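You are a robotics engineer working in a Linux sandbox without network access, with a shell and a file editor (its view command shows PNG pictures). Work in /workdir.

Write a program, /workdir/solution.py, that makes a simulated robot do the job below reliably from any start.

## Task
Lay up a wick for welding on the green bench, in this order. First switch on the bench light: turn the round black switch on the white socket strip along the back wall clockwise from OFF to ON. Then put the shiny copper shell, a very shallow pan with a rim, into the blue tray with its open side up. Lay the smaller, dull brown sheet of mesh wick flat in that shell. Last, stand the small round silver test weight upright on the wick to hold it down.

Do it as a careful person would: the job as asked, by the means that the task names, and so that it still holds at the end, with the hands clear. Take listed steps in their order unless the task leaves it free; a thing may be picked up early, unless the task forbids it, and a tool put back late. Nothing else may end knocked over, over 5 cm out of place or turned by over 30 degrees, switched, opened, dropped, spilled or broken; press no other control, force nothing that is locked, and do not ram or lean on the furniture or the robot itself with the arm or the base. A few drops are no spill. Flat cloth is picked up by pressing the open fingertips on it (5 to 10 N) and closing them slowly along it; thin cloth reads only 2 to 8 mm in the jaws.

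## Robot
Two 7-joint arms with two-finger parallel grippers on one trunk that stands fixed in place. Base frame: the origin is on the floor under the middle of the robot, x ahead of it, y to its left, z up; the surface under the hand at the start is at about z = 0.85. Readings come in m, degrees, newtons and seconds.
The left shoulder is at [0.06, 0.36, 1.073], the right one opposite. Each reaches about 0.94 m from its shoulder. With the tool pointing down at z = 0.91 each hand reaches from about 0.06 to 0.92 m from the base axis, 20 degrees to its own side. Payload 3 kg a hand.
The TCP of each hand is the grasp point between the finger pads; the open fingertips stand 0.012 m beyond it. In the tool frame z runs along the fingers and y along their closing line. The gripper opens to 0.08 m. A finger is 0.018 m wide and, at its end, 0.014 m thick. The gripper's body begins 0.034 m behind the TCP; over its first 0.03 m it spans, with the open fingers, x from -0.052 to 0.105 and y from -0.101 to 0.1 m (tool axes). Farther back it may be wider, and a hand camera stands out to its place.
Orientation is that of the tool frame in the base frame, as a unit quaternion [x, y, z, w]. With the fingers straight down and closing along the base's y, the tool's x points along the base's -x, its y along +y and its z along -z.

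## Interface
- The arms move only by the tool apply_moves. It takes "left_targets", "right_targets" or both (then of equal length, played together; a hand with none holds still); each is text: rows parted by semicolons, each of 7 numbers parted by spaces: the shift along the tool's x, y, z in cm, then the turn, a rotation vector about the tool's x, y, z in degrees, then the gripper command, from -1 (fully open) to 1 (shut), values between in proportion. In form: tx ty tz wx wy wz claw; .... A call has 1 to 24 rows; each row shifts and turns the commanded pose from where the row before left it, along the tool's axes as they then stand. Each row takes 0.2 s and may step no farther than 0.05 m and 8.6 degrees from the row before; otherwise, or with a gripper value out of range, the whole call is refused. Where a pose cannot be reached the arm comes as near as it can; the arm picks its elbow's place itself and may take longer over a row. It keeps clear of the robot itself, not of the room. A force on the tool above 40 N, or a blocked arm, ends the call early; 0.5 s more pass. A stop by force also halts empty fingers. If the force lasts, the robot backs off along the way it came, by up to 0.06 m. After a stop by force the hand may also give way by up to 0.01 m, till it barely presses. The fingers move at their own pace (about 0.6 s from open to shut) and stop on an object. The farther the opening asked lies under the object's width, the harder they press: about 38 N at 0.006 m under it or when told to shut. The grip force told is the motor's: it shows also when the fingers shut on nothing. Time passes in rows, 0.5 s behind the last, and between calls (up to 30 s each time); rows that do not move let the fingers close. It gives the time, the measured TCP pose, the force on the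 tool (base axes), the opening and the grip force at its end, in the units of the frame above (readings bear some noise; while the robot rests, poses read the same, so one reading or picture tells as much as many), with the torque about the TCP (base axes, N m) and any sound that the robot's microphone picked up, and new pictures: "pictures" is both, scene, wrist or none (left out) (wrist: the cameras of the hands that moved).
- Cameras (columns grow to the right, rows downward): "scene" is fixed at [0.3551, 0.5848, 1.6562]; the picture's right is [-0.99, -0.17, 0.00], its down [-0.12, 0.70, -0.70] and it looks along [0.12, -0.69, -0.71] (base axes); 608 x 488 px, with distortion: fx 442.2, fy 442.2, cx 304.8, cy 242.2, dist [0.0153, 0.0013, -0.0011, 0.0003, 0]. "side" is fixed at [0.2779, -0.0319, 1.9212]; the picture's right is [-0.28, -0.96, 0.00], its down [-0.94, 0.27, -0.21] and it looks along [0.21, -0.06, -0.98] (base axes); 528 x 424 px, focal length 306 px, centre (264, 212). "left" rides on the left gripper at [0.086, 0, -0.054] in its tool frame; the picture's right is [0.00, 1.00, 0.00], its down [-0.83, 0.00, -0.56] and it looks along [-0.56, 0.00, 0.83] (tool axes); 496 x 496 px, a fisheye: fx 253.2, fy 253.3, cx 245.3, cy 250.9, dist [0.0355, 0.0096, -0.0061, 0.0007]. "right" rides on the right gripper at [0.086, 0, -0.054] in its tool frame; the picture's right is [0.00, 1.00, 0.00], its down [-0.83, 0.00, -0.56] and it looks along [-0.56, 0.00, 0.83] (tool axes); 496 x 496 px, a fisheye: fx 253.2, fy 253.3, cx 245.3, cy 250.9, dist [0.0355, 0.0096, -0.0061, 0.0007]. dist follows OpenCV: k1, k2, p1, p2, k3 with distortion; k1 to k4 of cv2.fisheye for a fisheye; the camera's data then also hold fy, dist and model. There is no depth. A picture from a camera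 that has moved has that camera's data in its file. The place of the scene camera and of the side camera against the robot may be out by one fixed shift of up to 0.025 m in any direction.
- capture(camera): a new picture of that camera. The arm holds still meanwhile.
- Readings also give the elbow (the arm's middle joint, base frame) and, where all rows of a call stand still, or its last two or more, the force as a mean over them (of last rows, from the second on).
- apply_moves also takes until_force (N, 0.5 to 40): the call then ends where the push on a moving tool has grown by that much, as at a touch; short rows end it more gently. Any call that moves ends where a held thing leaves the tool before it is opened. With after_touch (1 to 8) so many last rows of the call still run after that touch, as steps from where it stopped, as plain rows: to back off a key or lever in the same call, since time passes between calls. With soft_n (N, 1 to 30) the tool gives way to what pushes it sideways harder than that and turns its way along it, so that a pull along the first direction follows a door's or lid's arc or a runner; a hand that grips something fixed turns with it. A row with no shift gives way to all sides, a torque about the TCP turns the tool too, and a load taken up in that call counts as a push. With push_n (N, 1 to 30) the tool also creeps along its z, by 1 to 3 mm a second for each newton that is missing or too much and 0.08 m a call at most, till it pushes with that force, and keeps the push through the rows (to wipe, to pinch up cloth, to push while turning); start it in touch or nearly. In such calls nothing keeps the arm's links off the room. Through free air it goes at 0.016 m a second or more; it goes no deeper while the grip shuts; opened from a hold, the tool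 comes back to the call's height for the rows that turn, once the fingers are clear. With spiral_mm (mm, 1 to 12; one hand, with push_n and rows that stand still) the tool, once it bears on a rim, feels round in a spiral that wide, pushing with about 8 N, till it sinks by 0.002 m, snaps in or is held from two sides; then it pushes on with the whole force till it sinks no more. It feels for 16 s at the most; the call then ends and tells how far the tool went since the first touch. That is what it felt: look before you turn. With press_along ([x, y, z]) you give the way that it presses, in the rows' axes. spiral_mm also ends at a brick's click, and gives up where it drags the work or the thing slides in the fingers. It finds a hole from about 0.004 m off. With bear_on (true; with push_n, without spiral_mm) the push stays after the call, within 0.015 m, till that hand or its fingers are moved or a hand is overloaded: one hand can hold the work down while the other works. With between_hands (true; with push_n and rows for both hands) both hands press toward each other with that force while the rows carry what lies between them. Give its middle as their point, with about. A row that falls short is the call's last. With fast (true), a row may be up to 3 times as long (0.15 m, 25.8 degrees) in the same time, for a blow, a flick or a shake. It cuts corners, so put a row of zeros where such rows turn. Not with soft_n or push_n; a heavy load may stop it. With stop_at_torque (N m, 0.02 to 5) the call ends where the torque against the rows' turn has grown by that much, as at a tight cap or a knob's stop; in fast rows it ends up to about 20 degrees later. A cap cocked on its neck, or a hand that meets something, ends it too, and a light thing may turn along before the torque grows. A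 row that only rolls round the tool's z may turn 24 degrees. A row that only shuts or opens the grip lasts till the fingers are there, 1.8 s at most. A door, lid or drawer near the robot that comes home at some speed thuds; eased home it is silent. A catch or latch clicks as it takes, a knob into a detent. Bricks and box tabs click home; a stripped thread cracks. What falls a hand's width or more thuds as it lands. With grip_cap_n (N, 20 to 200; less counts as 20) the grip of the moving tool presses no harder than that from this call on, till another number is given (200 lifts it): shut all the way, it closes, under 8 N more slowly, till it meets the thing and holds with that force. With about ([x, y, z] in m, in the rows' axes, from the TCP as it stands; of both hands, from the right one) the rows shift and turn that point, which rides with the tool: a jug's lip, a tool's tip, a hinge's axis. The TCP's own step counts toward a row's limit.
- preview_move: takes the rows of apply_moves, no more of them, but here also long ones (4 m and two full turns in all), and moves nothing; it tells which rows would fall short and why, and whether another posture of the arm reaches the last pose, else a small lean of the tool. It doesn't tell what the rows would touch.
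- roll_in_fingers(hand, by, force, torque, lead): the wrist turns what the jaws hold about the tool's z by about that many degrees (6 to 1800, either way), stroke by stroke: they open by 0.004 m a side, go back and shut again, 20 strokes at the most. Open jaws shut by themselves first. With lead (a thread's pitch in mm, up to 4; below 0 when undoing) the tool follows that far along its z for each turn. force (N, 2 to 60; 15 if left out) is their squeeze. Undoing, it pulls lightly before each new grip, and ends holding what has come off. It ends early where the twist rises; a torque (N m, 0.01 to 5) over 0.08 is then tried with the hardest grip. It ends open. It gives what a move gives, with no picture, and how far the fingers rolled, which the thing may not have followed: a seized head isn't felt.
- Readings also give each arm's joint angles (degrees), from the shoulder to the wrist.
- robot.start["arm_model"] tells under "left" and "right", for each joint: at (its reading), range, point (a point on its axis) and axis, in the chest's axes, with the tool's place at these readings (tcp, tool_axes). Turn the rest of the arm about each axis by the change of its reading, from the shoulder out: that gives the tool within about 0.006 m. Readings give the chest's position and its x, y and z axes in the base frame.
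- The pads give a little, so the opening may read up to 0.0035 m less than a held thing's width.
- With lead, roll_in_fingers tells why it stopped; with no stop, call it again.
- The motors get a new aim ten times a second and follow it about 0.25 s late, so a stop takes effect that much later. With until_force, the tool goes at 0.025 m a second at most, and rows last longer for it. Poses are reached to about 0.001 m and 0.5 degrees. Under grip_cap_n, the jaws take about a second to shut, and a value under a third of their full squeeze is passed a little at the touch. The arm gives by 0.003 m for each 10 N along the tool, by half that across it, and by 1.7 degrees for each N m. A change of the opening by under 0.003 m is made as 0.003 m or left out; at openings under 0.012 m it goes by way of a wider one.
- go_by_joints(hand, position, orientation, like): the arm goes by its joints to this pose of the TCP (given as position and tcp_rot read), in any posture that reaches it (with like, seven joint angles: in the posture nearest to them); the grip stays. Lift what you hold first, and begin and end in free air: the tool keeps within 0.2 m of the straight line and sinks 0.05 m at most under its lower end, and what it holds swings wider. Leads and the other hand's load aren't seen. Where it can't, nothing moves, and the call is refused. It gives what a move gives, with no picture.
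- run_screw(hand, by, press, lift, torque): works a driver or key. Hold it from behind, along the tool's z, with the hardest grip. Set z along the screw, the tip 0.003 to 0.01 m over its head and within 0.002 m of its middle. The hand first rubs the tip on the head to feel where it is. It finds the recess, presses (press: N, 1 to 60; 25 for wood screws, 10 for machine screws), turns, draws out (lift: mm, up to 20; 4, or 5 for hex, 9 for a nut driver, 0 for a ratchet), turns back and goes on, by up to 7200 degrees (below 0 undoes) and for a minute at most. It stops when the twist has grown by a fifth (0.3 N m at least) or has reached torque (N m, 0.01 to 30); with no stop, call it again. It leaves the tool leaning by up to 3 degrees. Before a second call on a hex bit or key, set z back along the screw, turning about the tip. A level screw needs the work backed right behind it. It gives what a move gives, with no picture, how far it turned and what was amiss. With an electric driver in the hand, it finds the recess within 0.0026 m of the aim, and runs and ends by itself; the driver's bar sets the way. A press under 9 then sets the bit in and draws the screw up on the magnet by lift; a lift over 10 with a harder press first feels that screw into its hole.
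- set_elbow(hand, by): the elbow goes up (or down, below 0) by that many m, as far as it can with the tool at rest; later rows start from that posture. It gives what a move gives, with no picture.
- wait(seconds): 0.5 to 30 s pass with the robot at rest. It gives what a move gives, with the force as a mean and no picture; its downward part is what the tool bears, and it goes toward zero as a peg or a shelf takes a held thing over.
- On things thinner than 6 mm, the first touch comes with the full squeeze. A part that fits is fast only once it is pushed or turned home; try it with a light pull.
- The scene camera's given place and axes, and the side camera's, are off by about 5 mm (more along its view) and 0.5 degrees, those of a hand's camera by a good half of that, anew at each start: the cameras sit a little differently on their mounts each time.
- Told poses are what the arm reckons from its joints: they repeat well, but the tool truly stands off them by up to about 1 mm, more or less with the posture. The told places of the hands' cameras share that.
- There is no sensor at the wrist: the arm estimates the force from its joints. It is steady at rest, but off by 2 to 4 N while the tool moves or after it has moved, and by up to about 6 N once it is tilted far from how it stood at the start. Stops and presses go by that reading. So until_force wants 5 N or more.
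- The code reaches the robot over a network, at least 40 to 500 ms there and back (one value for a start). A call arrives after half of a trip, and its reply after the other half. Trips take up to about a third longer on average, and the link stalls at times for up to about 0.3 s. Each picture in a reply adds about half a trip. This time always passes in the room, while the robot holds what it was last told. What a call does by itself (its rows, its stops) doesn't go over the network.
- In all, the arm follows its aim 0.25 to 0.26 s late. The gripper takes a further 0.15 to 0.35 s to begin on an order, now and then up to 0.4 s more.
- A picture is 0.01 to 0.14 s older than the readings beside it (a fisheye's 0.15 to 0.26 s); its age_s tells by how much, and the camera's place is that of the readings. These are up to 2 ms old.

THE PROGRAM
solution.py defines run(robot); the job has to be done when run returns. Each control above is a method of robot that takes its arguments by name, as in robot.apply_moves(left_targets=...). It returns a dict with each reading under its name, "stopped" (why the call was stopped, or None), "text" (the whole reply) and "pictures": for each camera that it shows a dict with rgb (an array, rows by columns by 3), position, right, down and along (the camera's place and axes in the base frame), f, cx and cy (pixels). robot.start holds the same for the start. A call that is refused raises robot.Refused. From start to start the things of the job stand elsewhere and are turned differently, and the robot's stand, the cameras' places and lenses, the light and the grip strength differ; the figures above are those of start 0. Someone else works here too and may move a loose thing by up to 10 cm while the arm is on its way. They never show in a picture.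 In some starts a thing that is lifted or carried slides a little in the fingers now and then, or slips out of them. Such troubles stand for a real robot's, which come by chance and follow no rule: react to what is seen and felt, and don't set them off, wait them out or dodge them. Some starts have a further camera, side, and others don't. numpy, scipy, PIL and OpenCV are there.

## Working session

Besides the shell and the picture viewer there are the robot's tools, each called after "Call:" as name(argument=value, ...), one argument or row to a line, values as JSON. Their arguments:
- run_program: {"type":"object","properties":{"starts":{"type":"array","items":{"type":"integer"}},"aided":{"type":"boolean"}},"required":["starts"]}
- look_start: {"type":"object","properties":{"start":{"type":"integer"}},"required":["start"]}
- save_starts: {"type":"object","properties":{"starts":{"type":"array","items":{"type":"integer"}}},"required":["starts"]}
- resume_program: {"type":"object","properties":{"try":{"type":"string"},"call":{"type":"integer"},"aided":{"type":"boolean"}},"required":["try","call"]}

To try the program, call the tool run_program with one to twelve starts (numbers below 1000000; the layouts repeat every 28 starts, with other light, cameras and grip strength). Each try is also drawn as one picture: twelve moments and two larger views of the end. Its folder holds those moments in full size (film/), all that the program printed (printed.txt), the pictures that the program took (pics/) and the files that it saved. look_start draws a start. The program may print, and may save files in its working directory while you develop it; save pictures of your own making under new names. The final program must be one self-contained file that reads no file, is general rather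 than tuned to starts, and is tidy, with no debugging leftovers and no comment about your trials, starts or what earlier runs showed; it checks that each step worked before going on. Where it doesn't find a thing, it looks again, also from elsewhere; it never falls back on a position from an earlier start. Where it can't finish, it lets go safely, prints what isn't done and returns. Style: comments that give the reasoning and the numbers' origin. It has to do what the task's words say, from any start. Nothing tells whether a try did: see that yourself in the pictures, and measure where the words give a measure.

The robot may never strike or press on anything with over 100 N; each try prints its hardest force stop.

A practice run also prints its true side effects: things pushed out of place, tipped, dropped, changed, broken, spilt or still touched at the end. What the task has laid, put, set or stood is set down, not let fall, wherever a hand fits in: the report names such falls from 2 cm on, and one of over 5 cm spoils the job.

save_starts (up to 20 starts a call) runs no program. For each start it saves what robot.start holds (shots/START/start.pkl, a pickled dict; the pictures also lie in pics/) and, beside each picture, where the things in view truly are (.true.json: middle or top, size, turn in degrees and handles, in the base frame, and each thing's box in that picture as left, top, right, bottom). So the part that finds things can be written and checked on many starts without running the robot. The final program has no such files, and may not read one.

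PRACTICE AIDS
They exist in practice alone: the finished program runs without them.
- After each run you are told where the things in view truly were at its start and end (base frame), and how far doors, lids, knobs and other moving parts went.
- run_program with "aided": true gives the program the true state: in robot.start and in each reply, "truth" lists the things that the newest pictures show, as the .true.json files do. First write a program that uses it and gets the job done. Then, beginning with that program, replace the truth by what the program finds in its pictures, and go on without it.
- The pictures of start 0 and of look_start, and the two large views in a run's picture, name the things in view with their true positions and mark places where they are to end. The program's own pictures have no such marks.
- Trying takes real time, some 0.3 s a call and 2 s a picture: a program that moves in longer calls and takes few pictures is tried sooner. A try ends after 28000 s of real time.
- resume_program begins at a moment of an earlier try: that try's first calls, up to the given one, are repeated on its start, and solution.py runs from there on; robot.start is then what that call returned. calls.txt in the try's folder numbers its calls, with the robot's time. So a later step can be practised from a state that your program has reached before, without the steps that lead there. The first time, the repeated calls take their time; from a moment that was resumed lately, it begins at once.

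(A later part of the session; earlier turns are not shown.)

Call:
run_program(
  starts=[25201,25203,25205,25207,25208,25210,25212,25214,25216,25219,25222,25225],
  aided=false,
)

```text
start 25201: the program ran to its end; ended at 181 s after 94 calls; force stops 0; side effects: none; picture: runs/075_start25201/film.png
truly, at the start (base frame, m): wick bench light switch middle [0.929, -0.02, 1.05], turned to 0.0 degrees (shut 0.0, open 90.0); clean shell middle [0.302, -0.047, 0.852], turned -10.0 degrees; wick tray top [0.457, -0.005, 0.854], turned 95.0 degrees; mesh wick middle [0.315, -0.151, 0.851], turned -42.0 degrees; test weight middle [0.257, 0.145, 0.872], turned -120.0 degrees; spot welder lever middle [0.673, -0.501, 1.172], turned to -0.0 degrees (shut 0.0, open 75.0); spot welder ram middle [0.635, -0.45, 1.049], slid to -0.0 (shut 0.0, open 0.04); spot welder power switch middle [0.548, -0.22, 0.91], turned to 0.0 degrees (shut 0.0, open 90.0); powder can middle [0.765, -0.319, 1.574], turned -92.0 degrees; wick tray middle [0.457, -0.005, 0.864], turned 95.0 degrees; powder can middle [0.764, -0.435, 1.574], turned -87.0 degrees; mesh roll middle [0.76, 0.12, 1.6], turned -91.0 degrees
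truly, at the end (base frame, m): wick bench light switch middle [0.929, -0.02, 1.05], turned to 90.0 degrees (shut 0.0, open 90.0); clean shell middle [0.457, -0.005, 0.856], turned 5.0 degrees; wick tray top [0.457, -0.005, 0.854], turned 95.0 degrees; mesh wick middle [0.457, -0.006, 0.858], turned 4.0 degrees; test weight middle [0.457, -0.005, 0.881], turned -116.0 degrees; wick tray middle [0.457, -0.005, 0.864], turned 95.0 degrees; spot welder power switch middle [0.548, -0.22, 0.91], turned to 0.0 degrees (shut 0.0, open 90.0); contact thermometer middle [0.375, 0.764, 0.862], turned 70.0 degrees
truly, parts that move: wick bench light switch turns from 0 (shut) to 90 (open) degrees: 0 at the start, 0 to 90 on the way, 90 at the end; spot welder lever turns from 0 (shut) to 75 (open) degrees: -0 at the start, -0 to -0 on the way, -0 at the end; spot welder ram slides from 0 (shut) to 40 (open) mm: -0 at the start, -0 to -0 on the way, -0 at the end; spot welder power switch turns from 0 (shut) to 90 (open) degrees: 0 at the start, 0 to 0 on the way, 0 at the end; wick bench shells drawer slides from 0 (shut) to 384 (open) mm: 0 at the start, 0 to 0 on the way, 0 at the end
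Done: the light switched on, the shell in the tray, the wick in the shell, the weight upright on the wick

start 25203: the program ran to its end; ended at 171 s after 95 calls; force stops 0; side effects: none; picture: runs/075_start25203/film.png
truly, at the start (base frame, m): wick bench light switch middle [0.929, 0.03, 1.05], turned to 0.0 degrees (shut 0.0, open 90.0); clean shell middle [0.272, -0.128, 0.852], turned -73.0 degrees; wick tray top [0.505, 0.053, 0.854], turned -169.0 degrees; mesh wick middle [0.398, 0.278, 0.851], turned -86.0 degrees; test weight middle [0.266, 0.095, 0.872], turned -140.0 degrees; spot welder ram middle [0.635, -0.4, 1.049], slid to -0.0 (shut 0.0, open 0.04); spot welder lever middle [0.673, -0.451, 1.172], turned to -0.0 degrees (shut 0.0, open 75.0); spot welder power switch middle [0.548, -0.17, 0.91], turned to 0.0 degrees (shut 0.0, open 90.0); wick tray middle [0.505, 0.053, 0.864], turned -169.0 degrees
truly, at the end (base frame, m): wick bench light switch middle [0.929, 0.03, 1.05], turned to 90.0 degrees (shut 0.0, open 90.0); clean shell middle [0.484, 0.06, 0.856], turned -79.0 degrees; wick tray top [0.505, 0.053, 0.854], turned -169.0 degrees; mesh wick middle [0.484, 0.062, 0.858], turned -79.0 degrees; test weight middle [0.484, 0.061, 0.881], turned -144.0 degrees; wick tray middle [0.505, 0.053, 0.864], turned -169.0 degrees; spot welder power switch middle [0.548, -0.17, 0.91], turned to 0.0 degrees (shut 0.0, open 90.0); contact thermometer middle [0.375, 0.814, 0.862], turned 70.0 degrees
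truly, parts that move: wick bench light switch turns from 0 (shut) to 90 (open) degrees: 0 at the start, 0 to 90 on the way, 90 at the end; spot welder ram slides from 0 (shut) to 40 (open) mm: -0 at the start, -0 to -0 on the way, -0 at the end; spot welder lever turns from 0 (shut) to 75 (open) degrees: -0 at the start, -0 to -0 on the way, -0 at the end; spot welder power switch turns from 0 (shut) to 90 (open) degrees: 0 at the start, 0 to 0 on the way, 0 at the end; wick bench shells drawer slides from 0 (shut) to 384 (open) mm: 0 at the start, 0 to 0 on the way, 0 at the end
Done: the light switched on, the shell in the tray, the wick in the shell, the weight upright on the wick

start 25205: the program ran to its end; ended at 248 s after 120 calls; force stops 0; side effects: none; picture: runs/075_start25205/film.png
truly, at the start (base frame, m): wick bench light switch middle [0.929, -0.02, 1.05], turned to 0.0 degrees (shut 0.0, open 90.0); clean shell middle [0.316, -0.227, 0.852], turned -1.0 degrees; wick tray top [0.502, 0.122, 0.854], turned -108.0 degrees; mesh wick middle [0.351, 0.144, 0.851], turned -178.0 degrees; test weight middle [0.324, 0.22, 0.872], turned -94.0 degrees; spot welder power switch middle [0.548, -0.22, 0.91], turned to 0.0 degrees (shut 0.0, open 90.0); spot welder ram middle [0.635, -0.45, 1.049], slid to -0.0 (shut 0.0, open 0.04); mesh roll middle [0.759, 0.12, 1.6], turned -91.0 degrees; spot welder lever middle [0.674, -0.501, 1.172], turned to -0.0 degrees (shut 0.0, open 75.0); mesh roll middle [0.76, 0.016, 1.6], turned -90.0 degrees
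truly, at the end (base frame, m): wick bench light switch middle [0.929, -0.02, 1.05], turned to 90.0 degrees (shut 0.0, open 90.0); clean shell middle [0.504, 0.121, 0.856], turned -18.0 degrees; wick tray top [0.502, 0.123, 0.854], turned -108.0 degrees; mesh wick middle [0.503, 0.12, 0.858], turned 162.0 degrees; test weight middle [0.507, 0.122, 0.881], turned -89.0 degrees; wick tray middle [0.502, 0.123, 0.864], turned -108.0 degrees; contact thermometer middle [0.375, 0.764, 0.862], turned 70.0 degrees; spot welder power switch middle [0.548, -0.22, 0.91], turned to 0.0 degrees (shut 0.0, open 90.0)
truly, parts that move: wick bench light switch turns from 0 (shut) to 90 (open) degrees: 0 at the start, 0 to 90 on the way, 90 at the end; spot welder power switch turns from 0 (shut) to 90 (open) degrees: 0 at the start, 0 to 0 on the way, 0 at the end; spot welder ram slides from 0 (shut) to 40 (open) mm: -0 at the start, -0 to -0 on the way, -0 at the end; spot welder lever turns from 0 (shut) to 75 (open) degrees: -0 at the start, -0 to -0 on the way, -0 at the end; wick bench shells drawer slides from 0 (shut) to 384 (open) mm: 0 at the start, 0 to 0 on the way, 0 at the end
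With the weight: the weight isn't where it was seen
Done: the light switched on, the shell in the tray, the wick in the shell, the weight upright on the wick

start 25207: the program ran to its end; ended at 232 s after 103 calls; force stops 0; side effects: none; picture: runs/075_start25207/film.png
truly, at the start (base frame, m): wick bench light switch middle [0.979, -0.07, 1.05], turned to 0.0 degrees (shut 0.0, open 90.0); clean shell middle [0.337, -0.393, 0.852], turned -81.0 degrees; wick tray top [0.544, 0.139, 0.854], turned -148.0 degrees; mesh wick middle [0.432, -0.089, 0.851], turned 0.0 degrees; test weight middle [0.507, -0.038, 0.872], turned -17.0 degrees; spot welder lever middle [0.723, -0.551, 1.172], turned to -0.0 degrees (shut 0.0, open 75.0); spot welder ram middle [0.685, -0.5, 1.049], slid to -0.0 (shut 0.0, open 0.04); wick tray middle [0.544, 0.139, 0.864], turned -148.0 degrees; spot welder power switch middle [0.598, -0.27, 0.91], turned to 0.0 degrees (shut 0.0, open 90.0)
truly, at the end (base frame, m): wick bench light switch middle [0.979, -0.07, 1.05], turned to 90.0 degrees (shut 0.0, open 90.0); clean shell middle [0.55, 0.127, 0.856], turned -58.0 degrees; wick tray top [0.544, 0.139, 0.854], turned -148.0 degrees; mesh wick middle [0.55, 0.129, 0.858], turned -58.0 degrees; test weight middle [0.551, 0.126, 0.881], turned -14.0 degrees; wick tray middle [0.544, 0.139, 0.864], turned -148.0 degrees; spot welder ram middle [0.685, -0.5, 1.049], slid to -0.0 (shut 0.0, open 0.04); spot welder power switch middle [0.598, -0.27, 0.91], turned to 0.0 degrees (shut 0.0, open 90.0); spot welder lever middle [0.723, -0.551, 1.172], turned to -0.0 degrees (shut 0.0, open 75.0); hand brush middle [0.34, -0.861, 0.889], turned 90.0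 degrees
truly, parts that move: wick bench light switch turns from 0 (shut) to 90 (open) degrees: 0 at the start, 0 to 90 on the way, 90 at the end; spot welder lever turns from 0 (shut) to 75 (open) degrees: -0 at the start, -0 to -0 on the way, -0 at the end; spot welder ram slides from 0 (shut) to 40 (open) mm: -0 at the start, -0 to -0 on the way, -0 at the end; spot welder power switch turns from 0 (shut) to 90 (open) degrees: 0 at the start, 0 to 0 on the way, 0 at the end; wick bench shells drawer slides from 0 (shut) to 384 (open) mm: 0 at the start, 0 to 0 on the way, 0 at the end
With the shell: the shell isn't where it was seen
Done: the light switched on, the shell in the tray, the wick in the shell, the weight upright on the wick

start 25208: the program ran to its end; ended at 276 s after 122 calls; force stops 1, the hardest at 40 N; side effects: none; picture: runs/075_start25208/film.png
truly, at the start (base frame, m): wick bench light switch middle [0.929, -0.02, 1.05], turned to 0.0 degrees (shut 0.0, open 90.0); clean shell middle [0.394, -0.194, 0.852], turned -79.0 degrees; wick tray top [0.475, -0.008, 0.854], turned -103.0 degrees; mesh wick middle [0.317, 0.062, 0.851], turned 161.0 degrees; test weight middle [0.263, -0.019, 0.872], turned -31.0 degrees; spot welder lever middle [0.674, -0.501, 1.172], turned to -0.0 degrees (shut 0.0, open 75.0); spot welder ram middle [0.635, -0.45, 1.049], slid to -0.0 (shut 0.0, open 0.04); spot welder power switch middle [0.548, -0.22, 0.91], turned to 0.0 degrees (shut 0.0, open 90.0); wick tray middle [0.475, -0.008, 0.864], turned -103.0 degrees
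truly, at the end (base frame, m): wick bench light switch middle [0.929, -0.02, 1.05], turned to 90.0 degrees (shut 0.0, open 90.0); clean shell middle [0.467, 0.013, 0.856], turned -13.0 degrees; wick tray top [0.475, -0.008, 0.854], turned -103.0 degrees; mesh wick middle [0.467, 0.012, 0.858], turned 167.0 degrees; test weight middle [0.467, 0.012, 0.881], turned -29.0 degrees; wick tray middle [0.475, -0.008, 0.864], turned -103.0 degrees; spot welder power switch middle [0.548, -0.22, 0.91], turned to 0.0 degrees (shut 0.0, open 90.0); spot welder lever middle [0.674, -0.501, 1.172], turned to -0.0 degrees (shut 0.0, open 75.0); spot welder ram middle [0.635, -0.45, 1.049], slid to -0.0 (shut 0.0, open 0.04); hand brush middle [0.29, -0.811, 0.889], turned 90.0 degrees; powder spoon middle [0.39, -0.73, 0.857], turned -10.0 degrees
truly, parts that move: wick bench light switch turns from 0 (shut) to 90 (open) degrees: 0 at the start, 0 to 90 on the way, 90 at the end; spot welder lever turns from 0 (shut) to 75 (open) degrees: -0 at the start, -0 to -0 on the way, -0 at the end; spot welder ram slides from 0 (shut) to 40 (open) mm: -0 at the start, -0 to -0 on the way, -0 at the end; spot welder power switch turns from 0 (shut) to 90 (open) degrees: 0 at the start, 0 to 0 on the way, 0 at the end; wick bench shells drawer slides from 0 (shut) to 384 (open) mm: 0 at the start, 0 to 0 on the way, 0 at the end; wick bench powder drawer slides from 0 (shut) to 384 (open) mm: 0 at the start, 0 to 0 on the way, 0 at the end
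With the shell: the right hand was stopped on its way: stopped in row 1 (right hand): the force on the tool passed its limit at 40 N (the readings are from after the stop); the commanded pose is now the measured one
Done: the light switched on, the shell in the tray, the wick in the shell, the weight upright on the wick

start 25210: the program ran to its end; ended at 206 s after 107 calls; force stops 0; side effects: none; picture: runs/075_start25210/film.png
truly, at the start (base frame, m): wick bench light switch middle [0.929, 0.03, 1.05], turned to 0.0 degrees (shut 0.0, open 90.0); clean shell middle [0.5, -0.188, 0.852], turned -108.0 degrees; wick tray top [0.504, 0.062, 0.854], turned -95.0 degrees; mesh wick middle [0.349, -0.101, 0.851], turned -47.0 degrees; test weight middle [0.402, 0.266, 0.872], turned 114.0 degrees; spot welder lever middle [0.674, -0.451, 1.172], turned to -0.0 degrees (shut 0.0, open 75.0); spot welder ram middle [0.635, -0.4, 1.049], slid to -0.0 (shut 0.0, open 0.04); spot welder power switch middle [0.548, -0.17, 0.91], turned to 0.0 degrees (shut 0.0, open 90.0); wick tray middle [0.504, 0.062, 0.864], turned -95.0 degrees
truly, at the end (base frame, m): wick bench light switch middle [0.929, 0.03, 1.05], turned to 90.0 degrees (shut 0.0, open 90.0); clean shell middle [0.493, 0.061, 0.856], turned 176.0 degrees; wick tray top [0.504, 0.062, 0.854], turned -94.0 degrees; mesh wick middle [0.492, 0.059, 0.858], turned -4.0 degrees; test weight middle [0.493, 0.06, 0.881], turned 110.0 degrees; wick tray middle [0.504, 0.062, 0.864], turned -94.0 degrees; spot welder power switch middle [0.548, -0.17, 0.91], turned to 0.0 degrees (shut 0.0, open 90.0); hand brush middle [0.29, -0.761, 0.889], turned 90.0 degrees; spot welder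 lever middle [0.674, -0.451, 1.172], turned to -0.0 degrees (shut 0.0, open 75.0); spot welder ram middle [0.635, -0.4, 1.049], slid to -0.0 (shut 0.0, open 0.04); powder spoon middle [0.39, -0.68, 0.857], turned -10.0 degrees; powder cup middle [0.43, -0.77, 0.888], turned 90.0 degrees
truly, parts that move: wick bench light switch turns from 0 (shut) to 90 (open) degrees: 0 at the start, 0 to 90 on the way, 90 at the end; spot welder lever turns from 0 (shut) to 75 (open) degrees: -0 at the start, -0 to -0 on the way, -0 at the end; spot welder ram slides from 0 (shut) to 40 (open) mm: -0 at the start, -0 to -0 on the way, -0 at the end; spot welder power switch turns from 0 (shut) to 90 (open) degrees: 0 at the start, 0 to 0 on the way, 0 at the end
Done: the light switched on, the shell in the tray, the wick in the shell, the weight upright on the wick

start 25212: the program ran to its end; ended at 242 s after 113 calls; force stops 0; side effects: none; picture: runs/075_start25212/film.png
truly, at the start (base frame, m): wick bench light switch middle [0.929, -0.02, 1.05], turned to 0.0 degrees (shut 0.0, open 90.0); clean shell middle [0.48, -0.335, 0.852], turned 21.0 degrees; wick tray top [0.459, 0.101, 0.854], turned 92.0 degrees; mesh wick middle [0.472, -0.077, 0.851], turned -110.0 degrees; test weight middle [0.302, 0.179, 0.872], turned -161.0 degrees; spot welder lever middle [0.674, -0.501, 1.172], turned to -0.0 degrees (shut 0.0, open 75.0); spot welder ram middle [0.635, -0.45, 1.049], slid to -0.0 (shut 0.0, open 0.04); wick tray middle [0.459, 0.101, 0.864], turned 92.0 degrees; spot welder power switch middle [0.548, -0.22, 0.91], turned to 0.0 degrees (shut 0.0, open 90.0); powder can middle [0.764, -0.199, 1.574], turned -88.0 degrees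; powder can middle [0.765, -0.319, 1.574], turned -92.0 degrees; powder can middle [0.764, -0.435, 1.574], turned -87.0 degrees
truly, at the end (base frame, m): wick bench light switch middle [0.929, -0.02, 1.05], turned to 90.0 degrees (shut 0.0, open 90.0); clean shell middle [0.459, 0.101, 0.856], turned 2.0 degrees; wick tray top [0.459, 0.101, 0.854], turned 92.0 degrees; mesh wick middle [0.459, 0.1, 0.858], turned -178.0 degrees; test weight middle [0.46, 0.103, 0.881], turned -159.0 degrees; wick tray middle [0.459, 0.101, 0.864], turned 92.0 degrees; contact thermometer middle [0.375, 0.764, 0.862], turned 70.0 degrees; spot welder power switch middle [0.548, -0.22, 0.91], turned to 0.0 degrees (shut 0.0, open 90.0)
truly, parts that move: wick bench light switch turns from 0 (shut) to 90 (open) degrees: 0 at the start, 0 to 90 on the way, 90 at the end; spot welder lever turns from 0 (shut) to 75 (open) degrees: -0 at the start, -0 to -0 on the way, -0 at the end; spot welder ram slides from 0 (shut) to 40 (open) mm: -0 at the start, -0 to -0 on the way, -0 at the end; spot welder power switch turns from 0 (shut) to 90 (open) degrees: 0 at the start, 0 to 0 on the way, 0 at the end; wick bench shells drawer slides from 0 (shut) to 384 (open) mm: 0 at the start, 0 to 0 on the way, 0 at the end; wick bench powder drawer slides from 0 (shut) to 384 (open) mm: 0 at the start, 0 to 0 on the way, 0 at the end
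With the wick: the wick slipped out of the fingers
Done: the light switched on, the shell in the tray, the wick in the shell, the weight upright on the wick

start 25214: the program ran to its end; ended at 351 s after 203 calls; force stops 1, the hardest at 40 N; side effects: none; picture: runs/075_start25214/film.png
truly, at the start (base frame, m): wick bench light switch middle [0.929, -0.07, 1.05], turned to 0.0 degrees (shut 0.0, open 90.0); clean shell middle [0.463, -0.381, 0.852], turned 10.0 degrees; wick tray top [0.465, 0.123, 0.854], turned -106.0 degrees; mesh wick middle [0.285, -0.134, 0.851], turned 90.0 degrees; test weight middle [0.434, -0.07, 0.872], turned 177.0 degrees; spot welder ram middle [0.635, -0.5, 1.049], slid to -0.0 (shut 0.0, open 0.04); spot welder power switch middle [0.548, -0.27, 0.91], turned to 0.0 degrees (shut 0.0, open 90.0); spot welder lever middle [0.673, -0.551, 1.172], turned to -0.0 degrees (shut 0.0, open 75.0); mesh roll middle [0.76, 0.07, 1.6], turned -91.0 degrees; wick tray middle [0.465, 0.123, 0.864], turned -106.0 degrees
truly, at the end (base frame, m): wick bench light switch middle [0.929, -0.07, 1.05], turned to 90.0 degrees (shut 0.0, open 90.0); clean shell middle [0.465, 0.123, 0.856], turned -16.0 degrees; wick tray top [0.465, 0.124, 0.854], turned -106.0 degrees; mesh wick middle [0.466, 0.122, 0.858], turned 163.0 degrees; test weight middle [0.466, 0.122, 0.881], turned 175.0 degrees; wick tray middle [0.465, 0.124, 0.864], turned -106.0 degrees; spot welder lever middle [0.673, -0.551, 1.172], turned to -0.0 degrees (shut 0.0, open 75.0); spot welder ram middle [0.635, -0.5, 1.049], slid to -0.0 (shut 0.0, open 0.04); spot welder power switch middle [0.548, -0.27, 0.91], turned to 0.0 degrees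 (shut 0.0, open 90.0); hand brush middle [0.29, -0.861, 0.889], turned 90.0 degrees; powder spoon middle [0.39, -0.78, 0.857], turned -10.0 degrees
truly, parts that move: wick bench light switch turns from 0 (shut) to 90 (open) degrees: 0 at the start, 0 to 90 on the way, 90 at the end; spot welder ram slides from 0 (shut) to 40 (open) mm: -0 at the start, -0 to -0 on the way, -0 at the end; spot welder power switch turns from 0 (shut) to 90 (open) degrees: 0 at the start, 0 to 0 on the way, 0 at the end; spot welder lever turns from 0 (shut) to 75 (open) degrees: -0 at the start, -0 to -0 on the way, -0 at the end; wick bench shells drawer slides from 0 (shut) to 384 (open) mm: 0 at the start, 0 to 0 on the way, 0 at the end; wick bench powder drawer slides from 0 (shut) to 384 (open) mm: 0 at the start, 0 to 0 on the way, 0 at the end
With the shell: the shell slipped out of the fingers
With the wick: the wick slipped out of the fingers
With the wick: the wick slipped out of the fingers
With the wick: the wick slipped out of the fingers
Done: the light switched on, the shell in the tray, the wick in the shell, the weight upright on the wick

start 25216: the program ran to its end; ended at 172 s after 93 calls; force stops 0; side effects: none; picture: runs/075_start25216/film.png
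truly, at the start (base frame, m): wick bench light switch middle [0.929, -0.02, 1.05], turned to 0.0 degrees (shut 0.0, open 90.0); clean shell middle [0.434, -0.219, 0.852], turned -64.0 degrees; wick tray top [0.44, 0.011, 0.854], turned 108.0 degrees; mesh wick middle [0.271, 0.063, 0.851], turned 60.0 degrees; test weight middle [0.321, 0.2, 0.872], turned 84.0 degrees; spot welder lever middle [0.674, -0.501, 1.172], turned to -0.0 degrees (shut 0.0, open 75.0); spot welder ram middle [0.635, -0.45, 1.049], slid to -0.0 (shut 0.0, open 0.04); spot welder power switch middle [0.548, -0.22, 0.91], turned to 0.0 degrees (shut 0.0, open 90.0)
truly, at the end (base frame, m): wick bench light switch middle [0.929, -0.02, 1.05], turned to 90.0 degrees (shut 0.0, open 90.0); clean shell middle [0.441, 0.01, 0.856], turned -71.0 degrees; wick tray top [0.44, 0.011, 0.854], turned 108.0 degrees; mesh wick middle [0.44, 0.011, 0.858], turned 109.0 degrees; test weight middle [0.441, 0.011, 0.881], turned 87.0 degrees; wick tray middle [0.44, 0.011, 0.864], turned 108.0 degrees; spot welder power switch middle [0.548, -0.22, 0.91], turned to 0.0 degrees (shut 0.0, open 90.0); contact thermometer middle [0.375, 0.764, 0.862], turned 70.0 degrees
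truly, parts that move: wick bench light switch turns from 0 (shut) to 90 (open) degrees: 0 at the start, 0 to 90 on the way, 90 at the end; spot welder lever turns from 0 (shut) to 75 (open) degrees: -0 at the start, -0 to -0 on the way, -0 at the end; spot welder ram slides from 0 (shut) to 40 (open) mm: -0 at the start, -0 to -0 on the way, -0 at the end; spot welder power switch turns from 0 (shut) to 90 (open) degrees: 0 at the start, 0 to 0 on the way, 0 at the end; wick bench shells drawer slides from 0 (shut) to 384 (open) mm: 0 at the start, 0 to 0 on the way, 0 at the end; wick bench powder drawer slides from 0 (shut) to 384 (open) mm: 0 at the start, 0 to 0 on the way, 0 at the end
Done: the light switched on, the shell in the tray, the wick in the shell, the weight upright on the wick

start 25219: the program ran to its end; ended at 184 s after 104 calls; force stops 1, the hardest at 40 N; side effects: none; picture: runs/075_start25219/film.png
truly, at the start (base frame, m): wick bench light switch middle [0.929, -0.07, 1.05], turned to 0.0 degrees (shut 0.0, open 90.0); clean shell middle [0.439, -0.323, 0.852], turned 14.0 degrees; wick tray top [0.505, 0.052, 0.854], turned -122.0 degrees; mesh wick middle [0.321, 0.04, 0.851], turned 14.0 degrees; test weight middle [0.298, 0.17, 0.872], turned -73.0 degrees; spot welder power switch middle [0.548, -0.27, 0.91], turned to 0.0 degrees (shut 0.0, open 90.0); wick tray middle [0.505, 0.052, 0.864], turned -122.0 degrees; spot welder ram middle [0.635, -0.5, 1.049], slid to -0.0 (shut 0.0, open 0.04); spot welder lever middle [0.674, -0.551, 1.172], turned to -0.0 degrees (shut 0.0, open 75.0); powder can middle [0.764, -0.249, 1.574], turned -88.0 degrees
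truly, at the end (base frame, m): wick bench light switch middle [0.929, -0.07, 1.05], turned to 90.0 degrees (shut 0.0, open 90.0); clean shell middle [0.504, 0.054, 0.856], turned -32.0 degrees; wick tray top [0.505, 0.052, 0.854], turned -122.0 degrees; mesh wick middle [0.502, 0.055, 0.858], turned -31.0 degrees; test weight middle [0.504, 0.056, 0.881], turned -74.0 degrees; wick tray middle [0.505, 0.052, 0.864], turned -122.0 degrees; contact thermometer middle [0.375, 0.714, 0.862], turned 70.0 degrees; spot welder power switch middle [0.548, -0.27, 0.91], turned to 0.0 degrees (shut 0.0, open 90.0)
truly, parts that move: wick bench light switch turns from 0 (shut) to 90 (open) degrees: 0 at the start, 0 to 90 on the way, 90 at the end; spot welder power switch turns from 0 (shut) to 90 (open) degrees: 0 at the start, 0 to 0 on the way, 0 at the end; spot welder ram slides from 0 (shut) to 40 (open) mm: -0 at the start, -0 to -0 on the way, -0 at the end; spot welder lever turns from 0 (shut) to 75 (open) degrees: -0 at the start, -0 to -0 on the way, -0 at the end; wick bench shells drawer slides from 0 (shut) to 384 (open) mm: 0 at the start, 0 to 0 on the way, 0 at the end; wick bench powder drawer slides from 0 (shut) to 384 (open) mm: 0 at the start, 0 to 0 on the way, 0 at the end
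With the shell: the shell isn't where it was seen
Done: the light switched on, the shell in the tray, the wick in the shell, the weight upright on the wick

start 25222: the program ran to its end; ended at 202 s after 109 calls; force stops 0; side effects: none; picture: runs/075_start25222/film.png
truly, at the start (base frame, m): wick bench light switch middle [0.929, -0.02, 1.05], turned to 0.0 degrees (shut 0.0, open 90.0); clean shell middle [0.314, -0.087, 0.852], turned -90.0 degrees; wick tray top [0.471, -0.147, 0.854], turned 83.0 degrees; mesh wick middle [0.474, 0.199, 0.851], turned -152.0 degrees; test weight middle [0.358, 0.213, 0.872], turned -43.0 degrees; spot welder power switch middle [0.548, -0.22, 0.91], turned to 0.0 degrees (shut 0.0, open 90.0); wick tray middle [0.471, -0.147, 0.864], turned 83.0 degrees; spot welder ram middle [0.635, -0.45, 1.049], slid to -0.0 (shut 0.0, open 0.04); spot welder lever middle [0.673, -0.501, 1.172], turned to -0.0 degrees (shut 0.0, open 75.0)
truly, at the end (base frame, m): wick bench light switch middle [0.929, -0.02, 1.05], turned to 90.0 degrees (shut 0.0, open 90.0); clean shell middle [0.461, -0.126, 0.856], turned -8.0 degrees; wick tray top [0.471, -0.147, 0.854], turned 83.0 degrees; mesh wick middle [0.46, -0.127, 0.858], turned 172.0 degrees; test weight middle [0.461, -0.126, 0.881], turned -81.0 degrees; spot welder power switch middle [0.548, -0.22, 0.91], turned to 0.0 degrees (shut 0.0, open 90.0); wick tray middle [0.471, -0.147, 0.864], turned 83.0 degrees; spot welder ram middle [0.635, -0.45, 1.049], slid to -0.0 (shut 0.0, open 0.04); contact thermometer middle [0.375, 0.764, 0.862], turned 70.0 degrees; spot welder lever middle [0.673, -0.501, 1.172], turned to -0.0 degrees (shut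 0.0, open 75.0)
truly, parts that move: wick bench light switch turns from 0 (shut) to 90 (open) degrees: 0 at the start, 0 to 90 on the way, 90 at the end; spot welder power switch turns from 0 (shut) to 90 (open) degrees: 0 at the start, 0 to 0 on the way, 0 at the end; spot welder ram slides from 0 (shut) to 40 (open) mm: -0 at the start, -0 to -0 on the way, -0 at the end; spot welder lever turns from 0 (shut) to 75 (open) degrees: -0 at the start, -0 to -0 on the way, -0 at the end; wick bench shells drawer slides from 0 (shut) to 384 (open) mm: 0 at the start, 0 to 0 on the way, 0 at the end
With the shell: the shell isn't where it was seen
Done: the light switched on, the shell in the tray, the wick in the shell, the weight upright on the wick

start 25225: the program ran to its end; ended at 208 s after 95 calls; force stops 0; side effects: none; picture: runs/075_start25225/film.png
truly, at the start (base frame, m): wick bench light switch middle [0.929, 0.03, 1.05], turned to 0.0 degrees (shut 0.0, open 90.0); clean shell middle [0.416, -0.172, 0.852], turned 177.0 degrees; wick tray top [0.384, 0.094, 0.854], turned 18.0 degrees; mesh wick middle [0.264, 0.271, 0.851], turned -42.0 degrees; test weight middle [0.469, 0.293, 0.872], turned -76.0 degrees; spot welder ram middle [0.635, -0.4, 1.049], slid to -0.0 (shut 0.0, open 0.04); spot welder lever middle [0.674, -0.451, 1.172], turned to -0.0 degrees (shut 0.0, open 75.0); spot welder power switch middle [0.548, -0.17, 0.91], turned to 0.0 degrees (shut 0.0, open 90.0); wick tray middle [0.384, 0.094, 0.864], turned 18.0 degrees; powder can middle [0.764, -0.149, 1.574], turned -88.0 degrees
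truly, at the end (base frame, m): wick bench light switch middle [0.929, 0.03, 1.05], turned to 90.0 degrees (shut 0.0, open 90.0); clean shell middle [0.385, 0.094, 0.856], turned -161.0 degrees; wick tray top [0.384, 0.094, 0.854], turned 18.0 degrees; mesh wick middle [0.384, 0.094, 0.858], turned 19.0 degrees; test weight middle [0.386, 0.094, 0.881], turned -73.0 degrees; wick tray middle [0.384, 0.094, 0.864], turned 18.0 degrees; spot welder power switch middle [0.548, -0.17, 0.91], turned to 0.0 degrees (shut 0.0, open 90.0); hand brush middle [0.29, -0.761, 0.889], turned 90.0 degrees; spot welder lever middle [0.674, -0.451, 1.172], turned to -0.0 degrees (shut 0.0, open 75.0); spot welder ram middle [0.635, -0.4, 1.049], slid to -0.0 (shut 0.0, open 0.04); powder spoon middle [0.39, -0.68, 0.857], turned -10.0 degrees; powder cup middle [0.43, -0.77, 0.888], turned 90.0 degrees
truly, parts that move: wick bench light switch turns from 0 (shut) to 90 (open) degrees: 0 at the start, 0 to 90 on the way, 90 at the end; spot welder ram slides from 0 (shut) to 40 (open) mm: -0 at the start, -0 to -0 on the way, -0 at the end; spot welder lever turns from 0 (shut) to 75 (open) degrees: -0 at the start, -0 to -0 on the way, -0 at the end; spot welder power switch turns from 0 (shut) to 90 (open) degrees: 0 at the start, 0 to 0 on the way, 0 at the end
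Done: the light switched on, the shell in the tray, the wick in the shell, the weight upright on the wick
```

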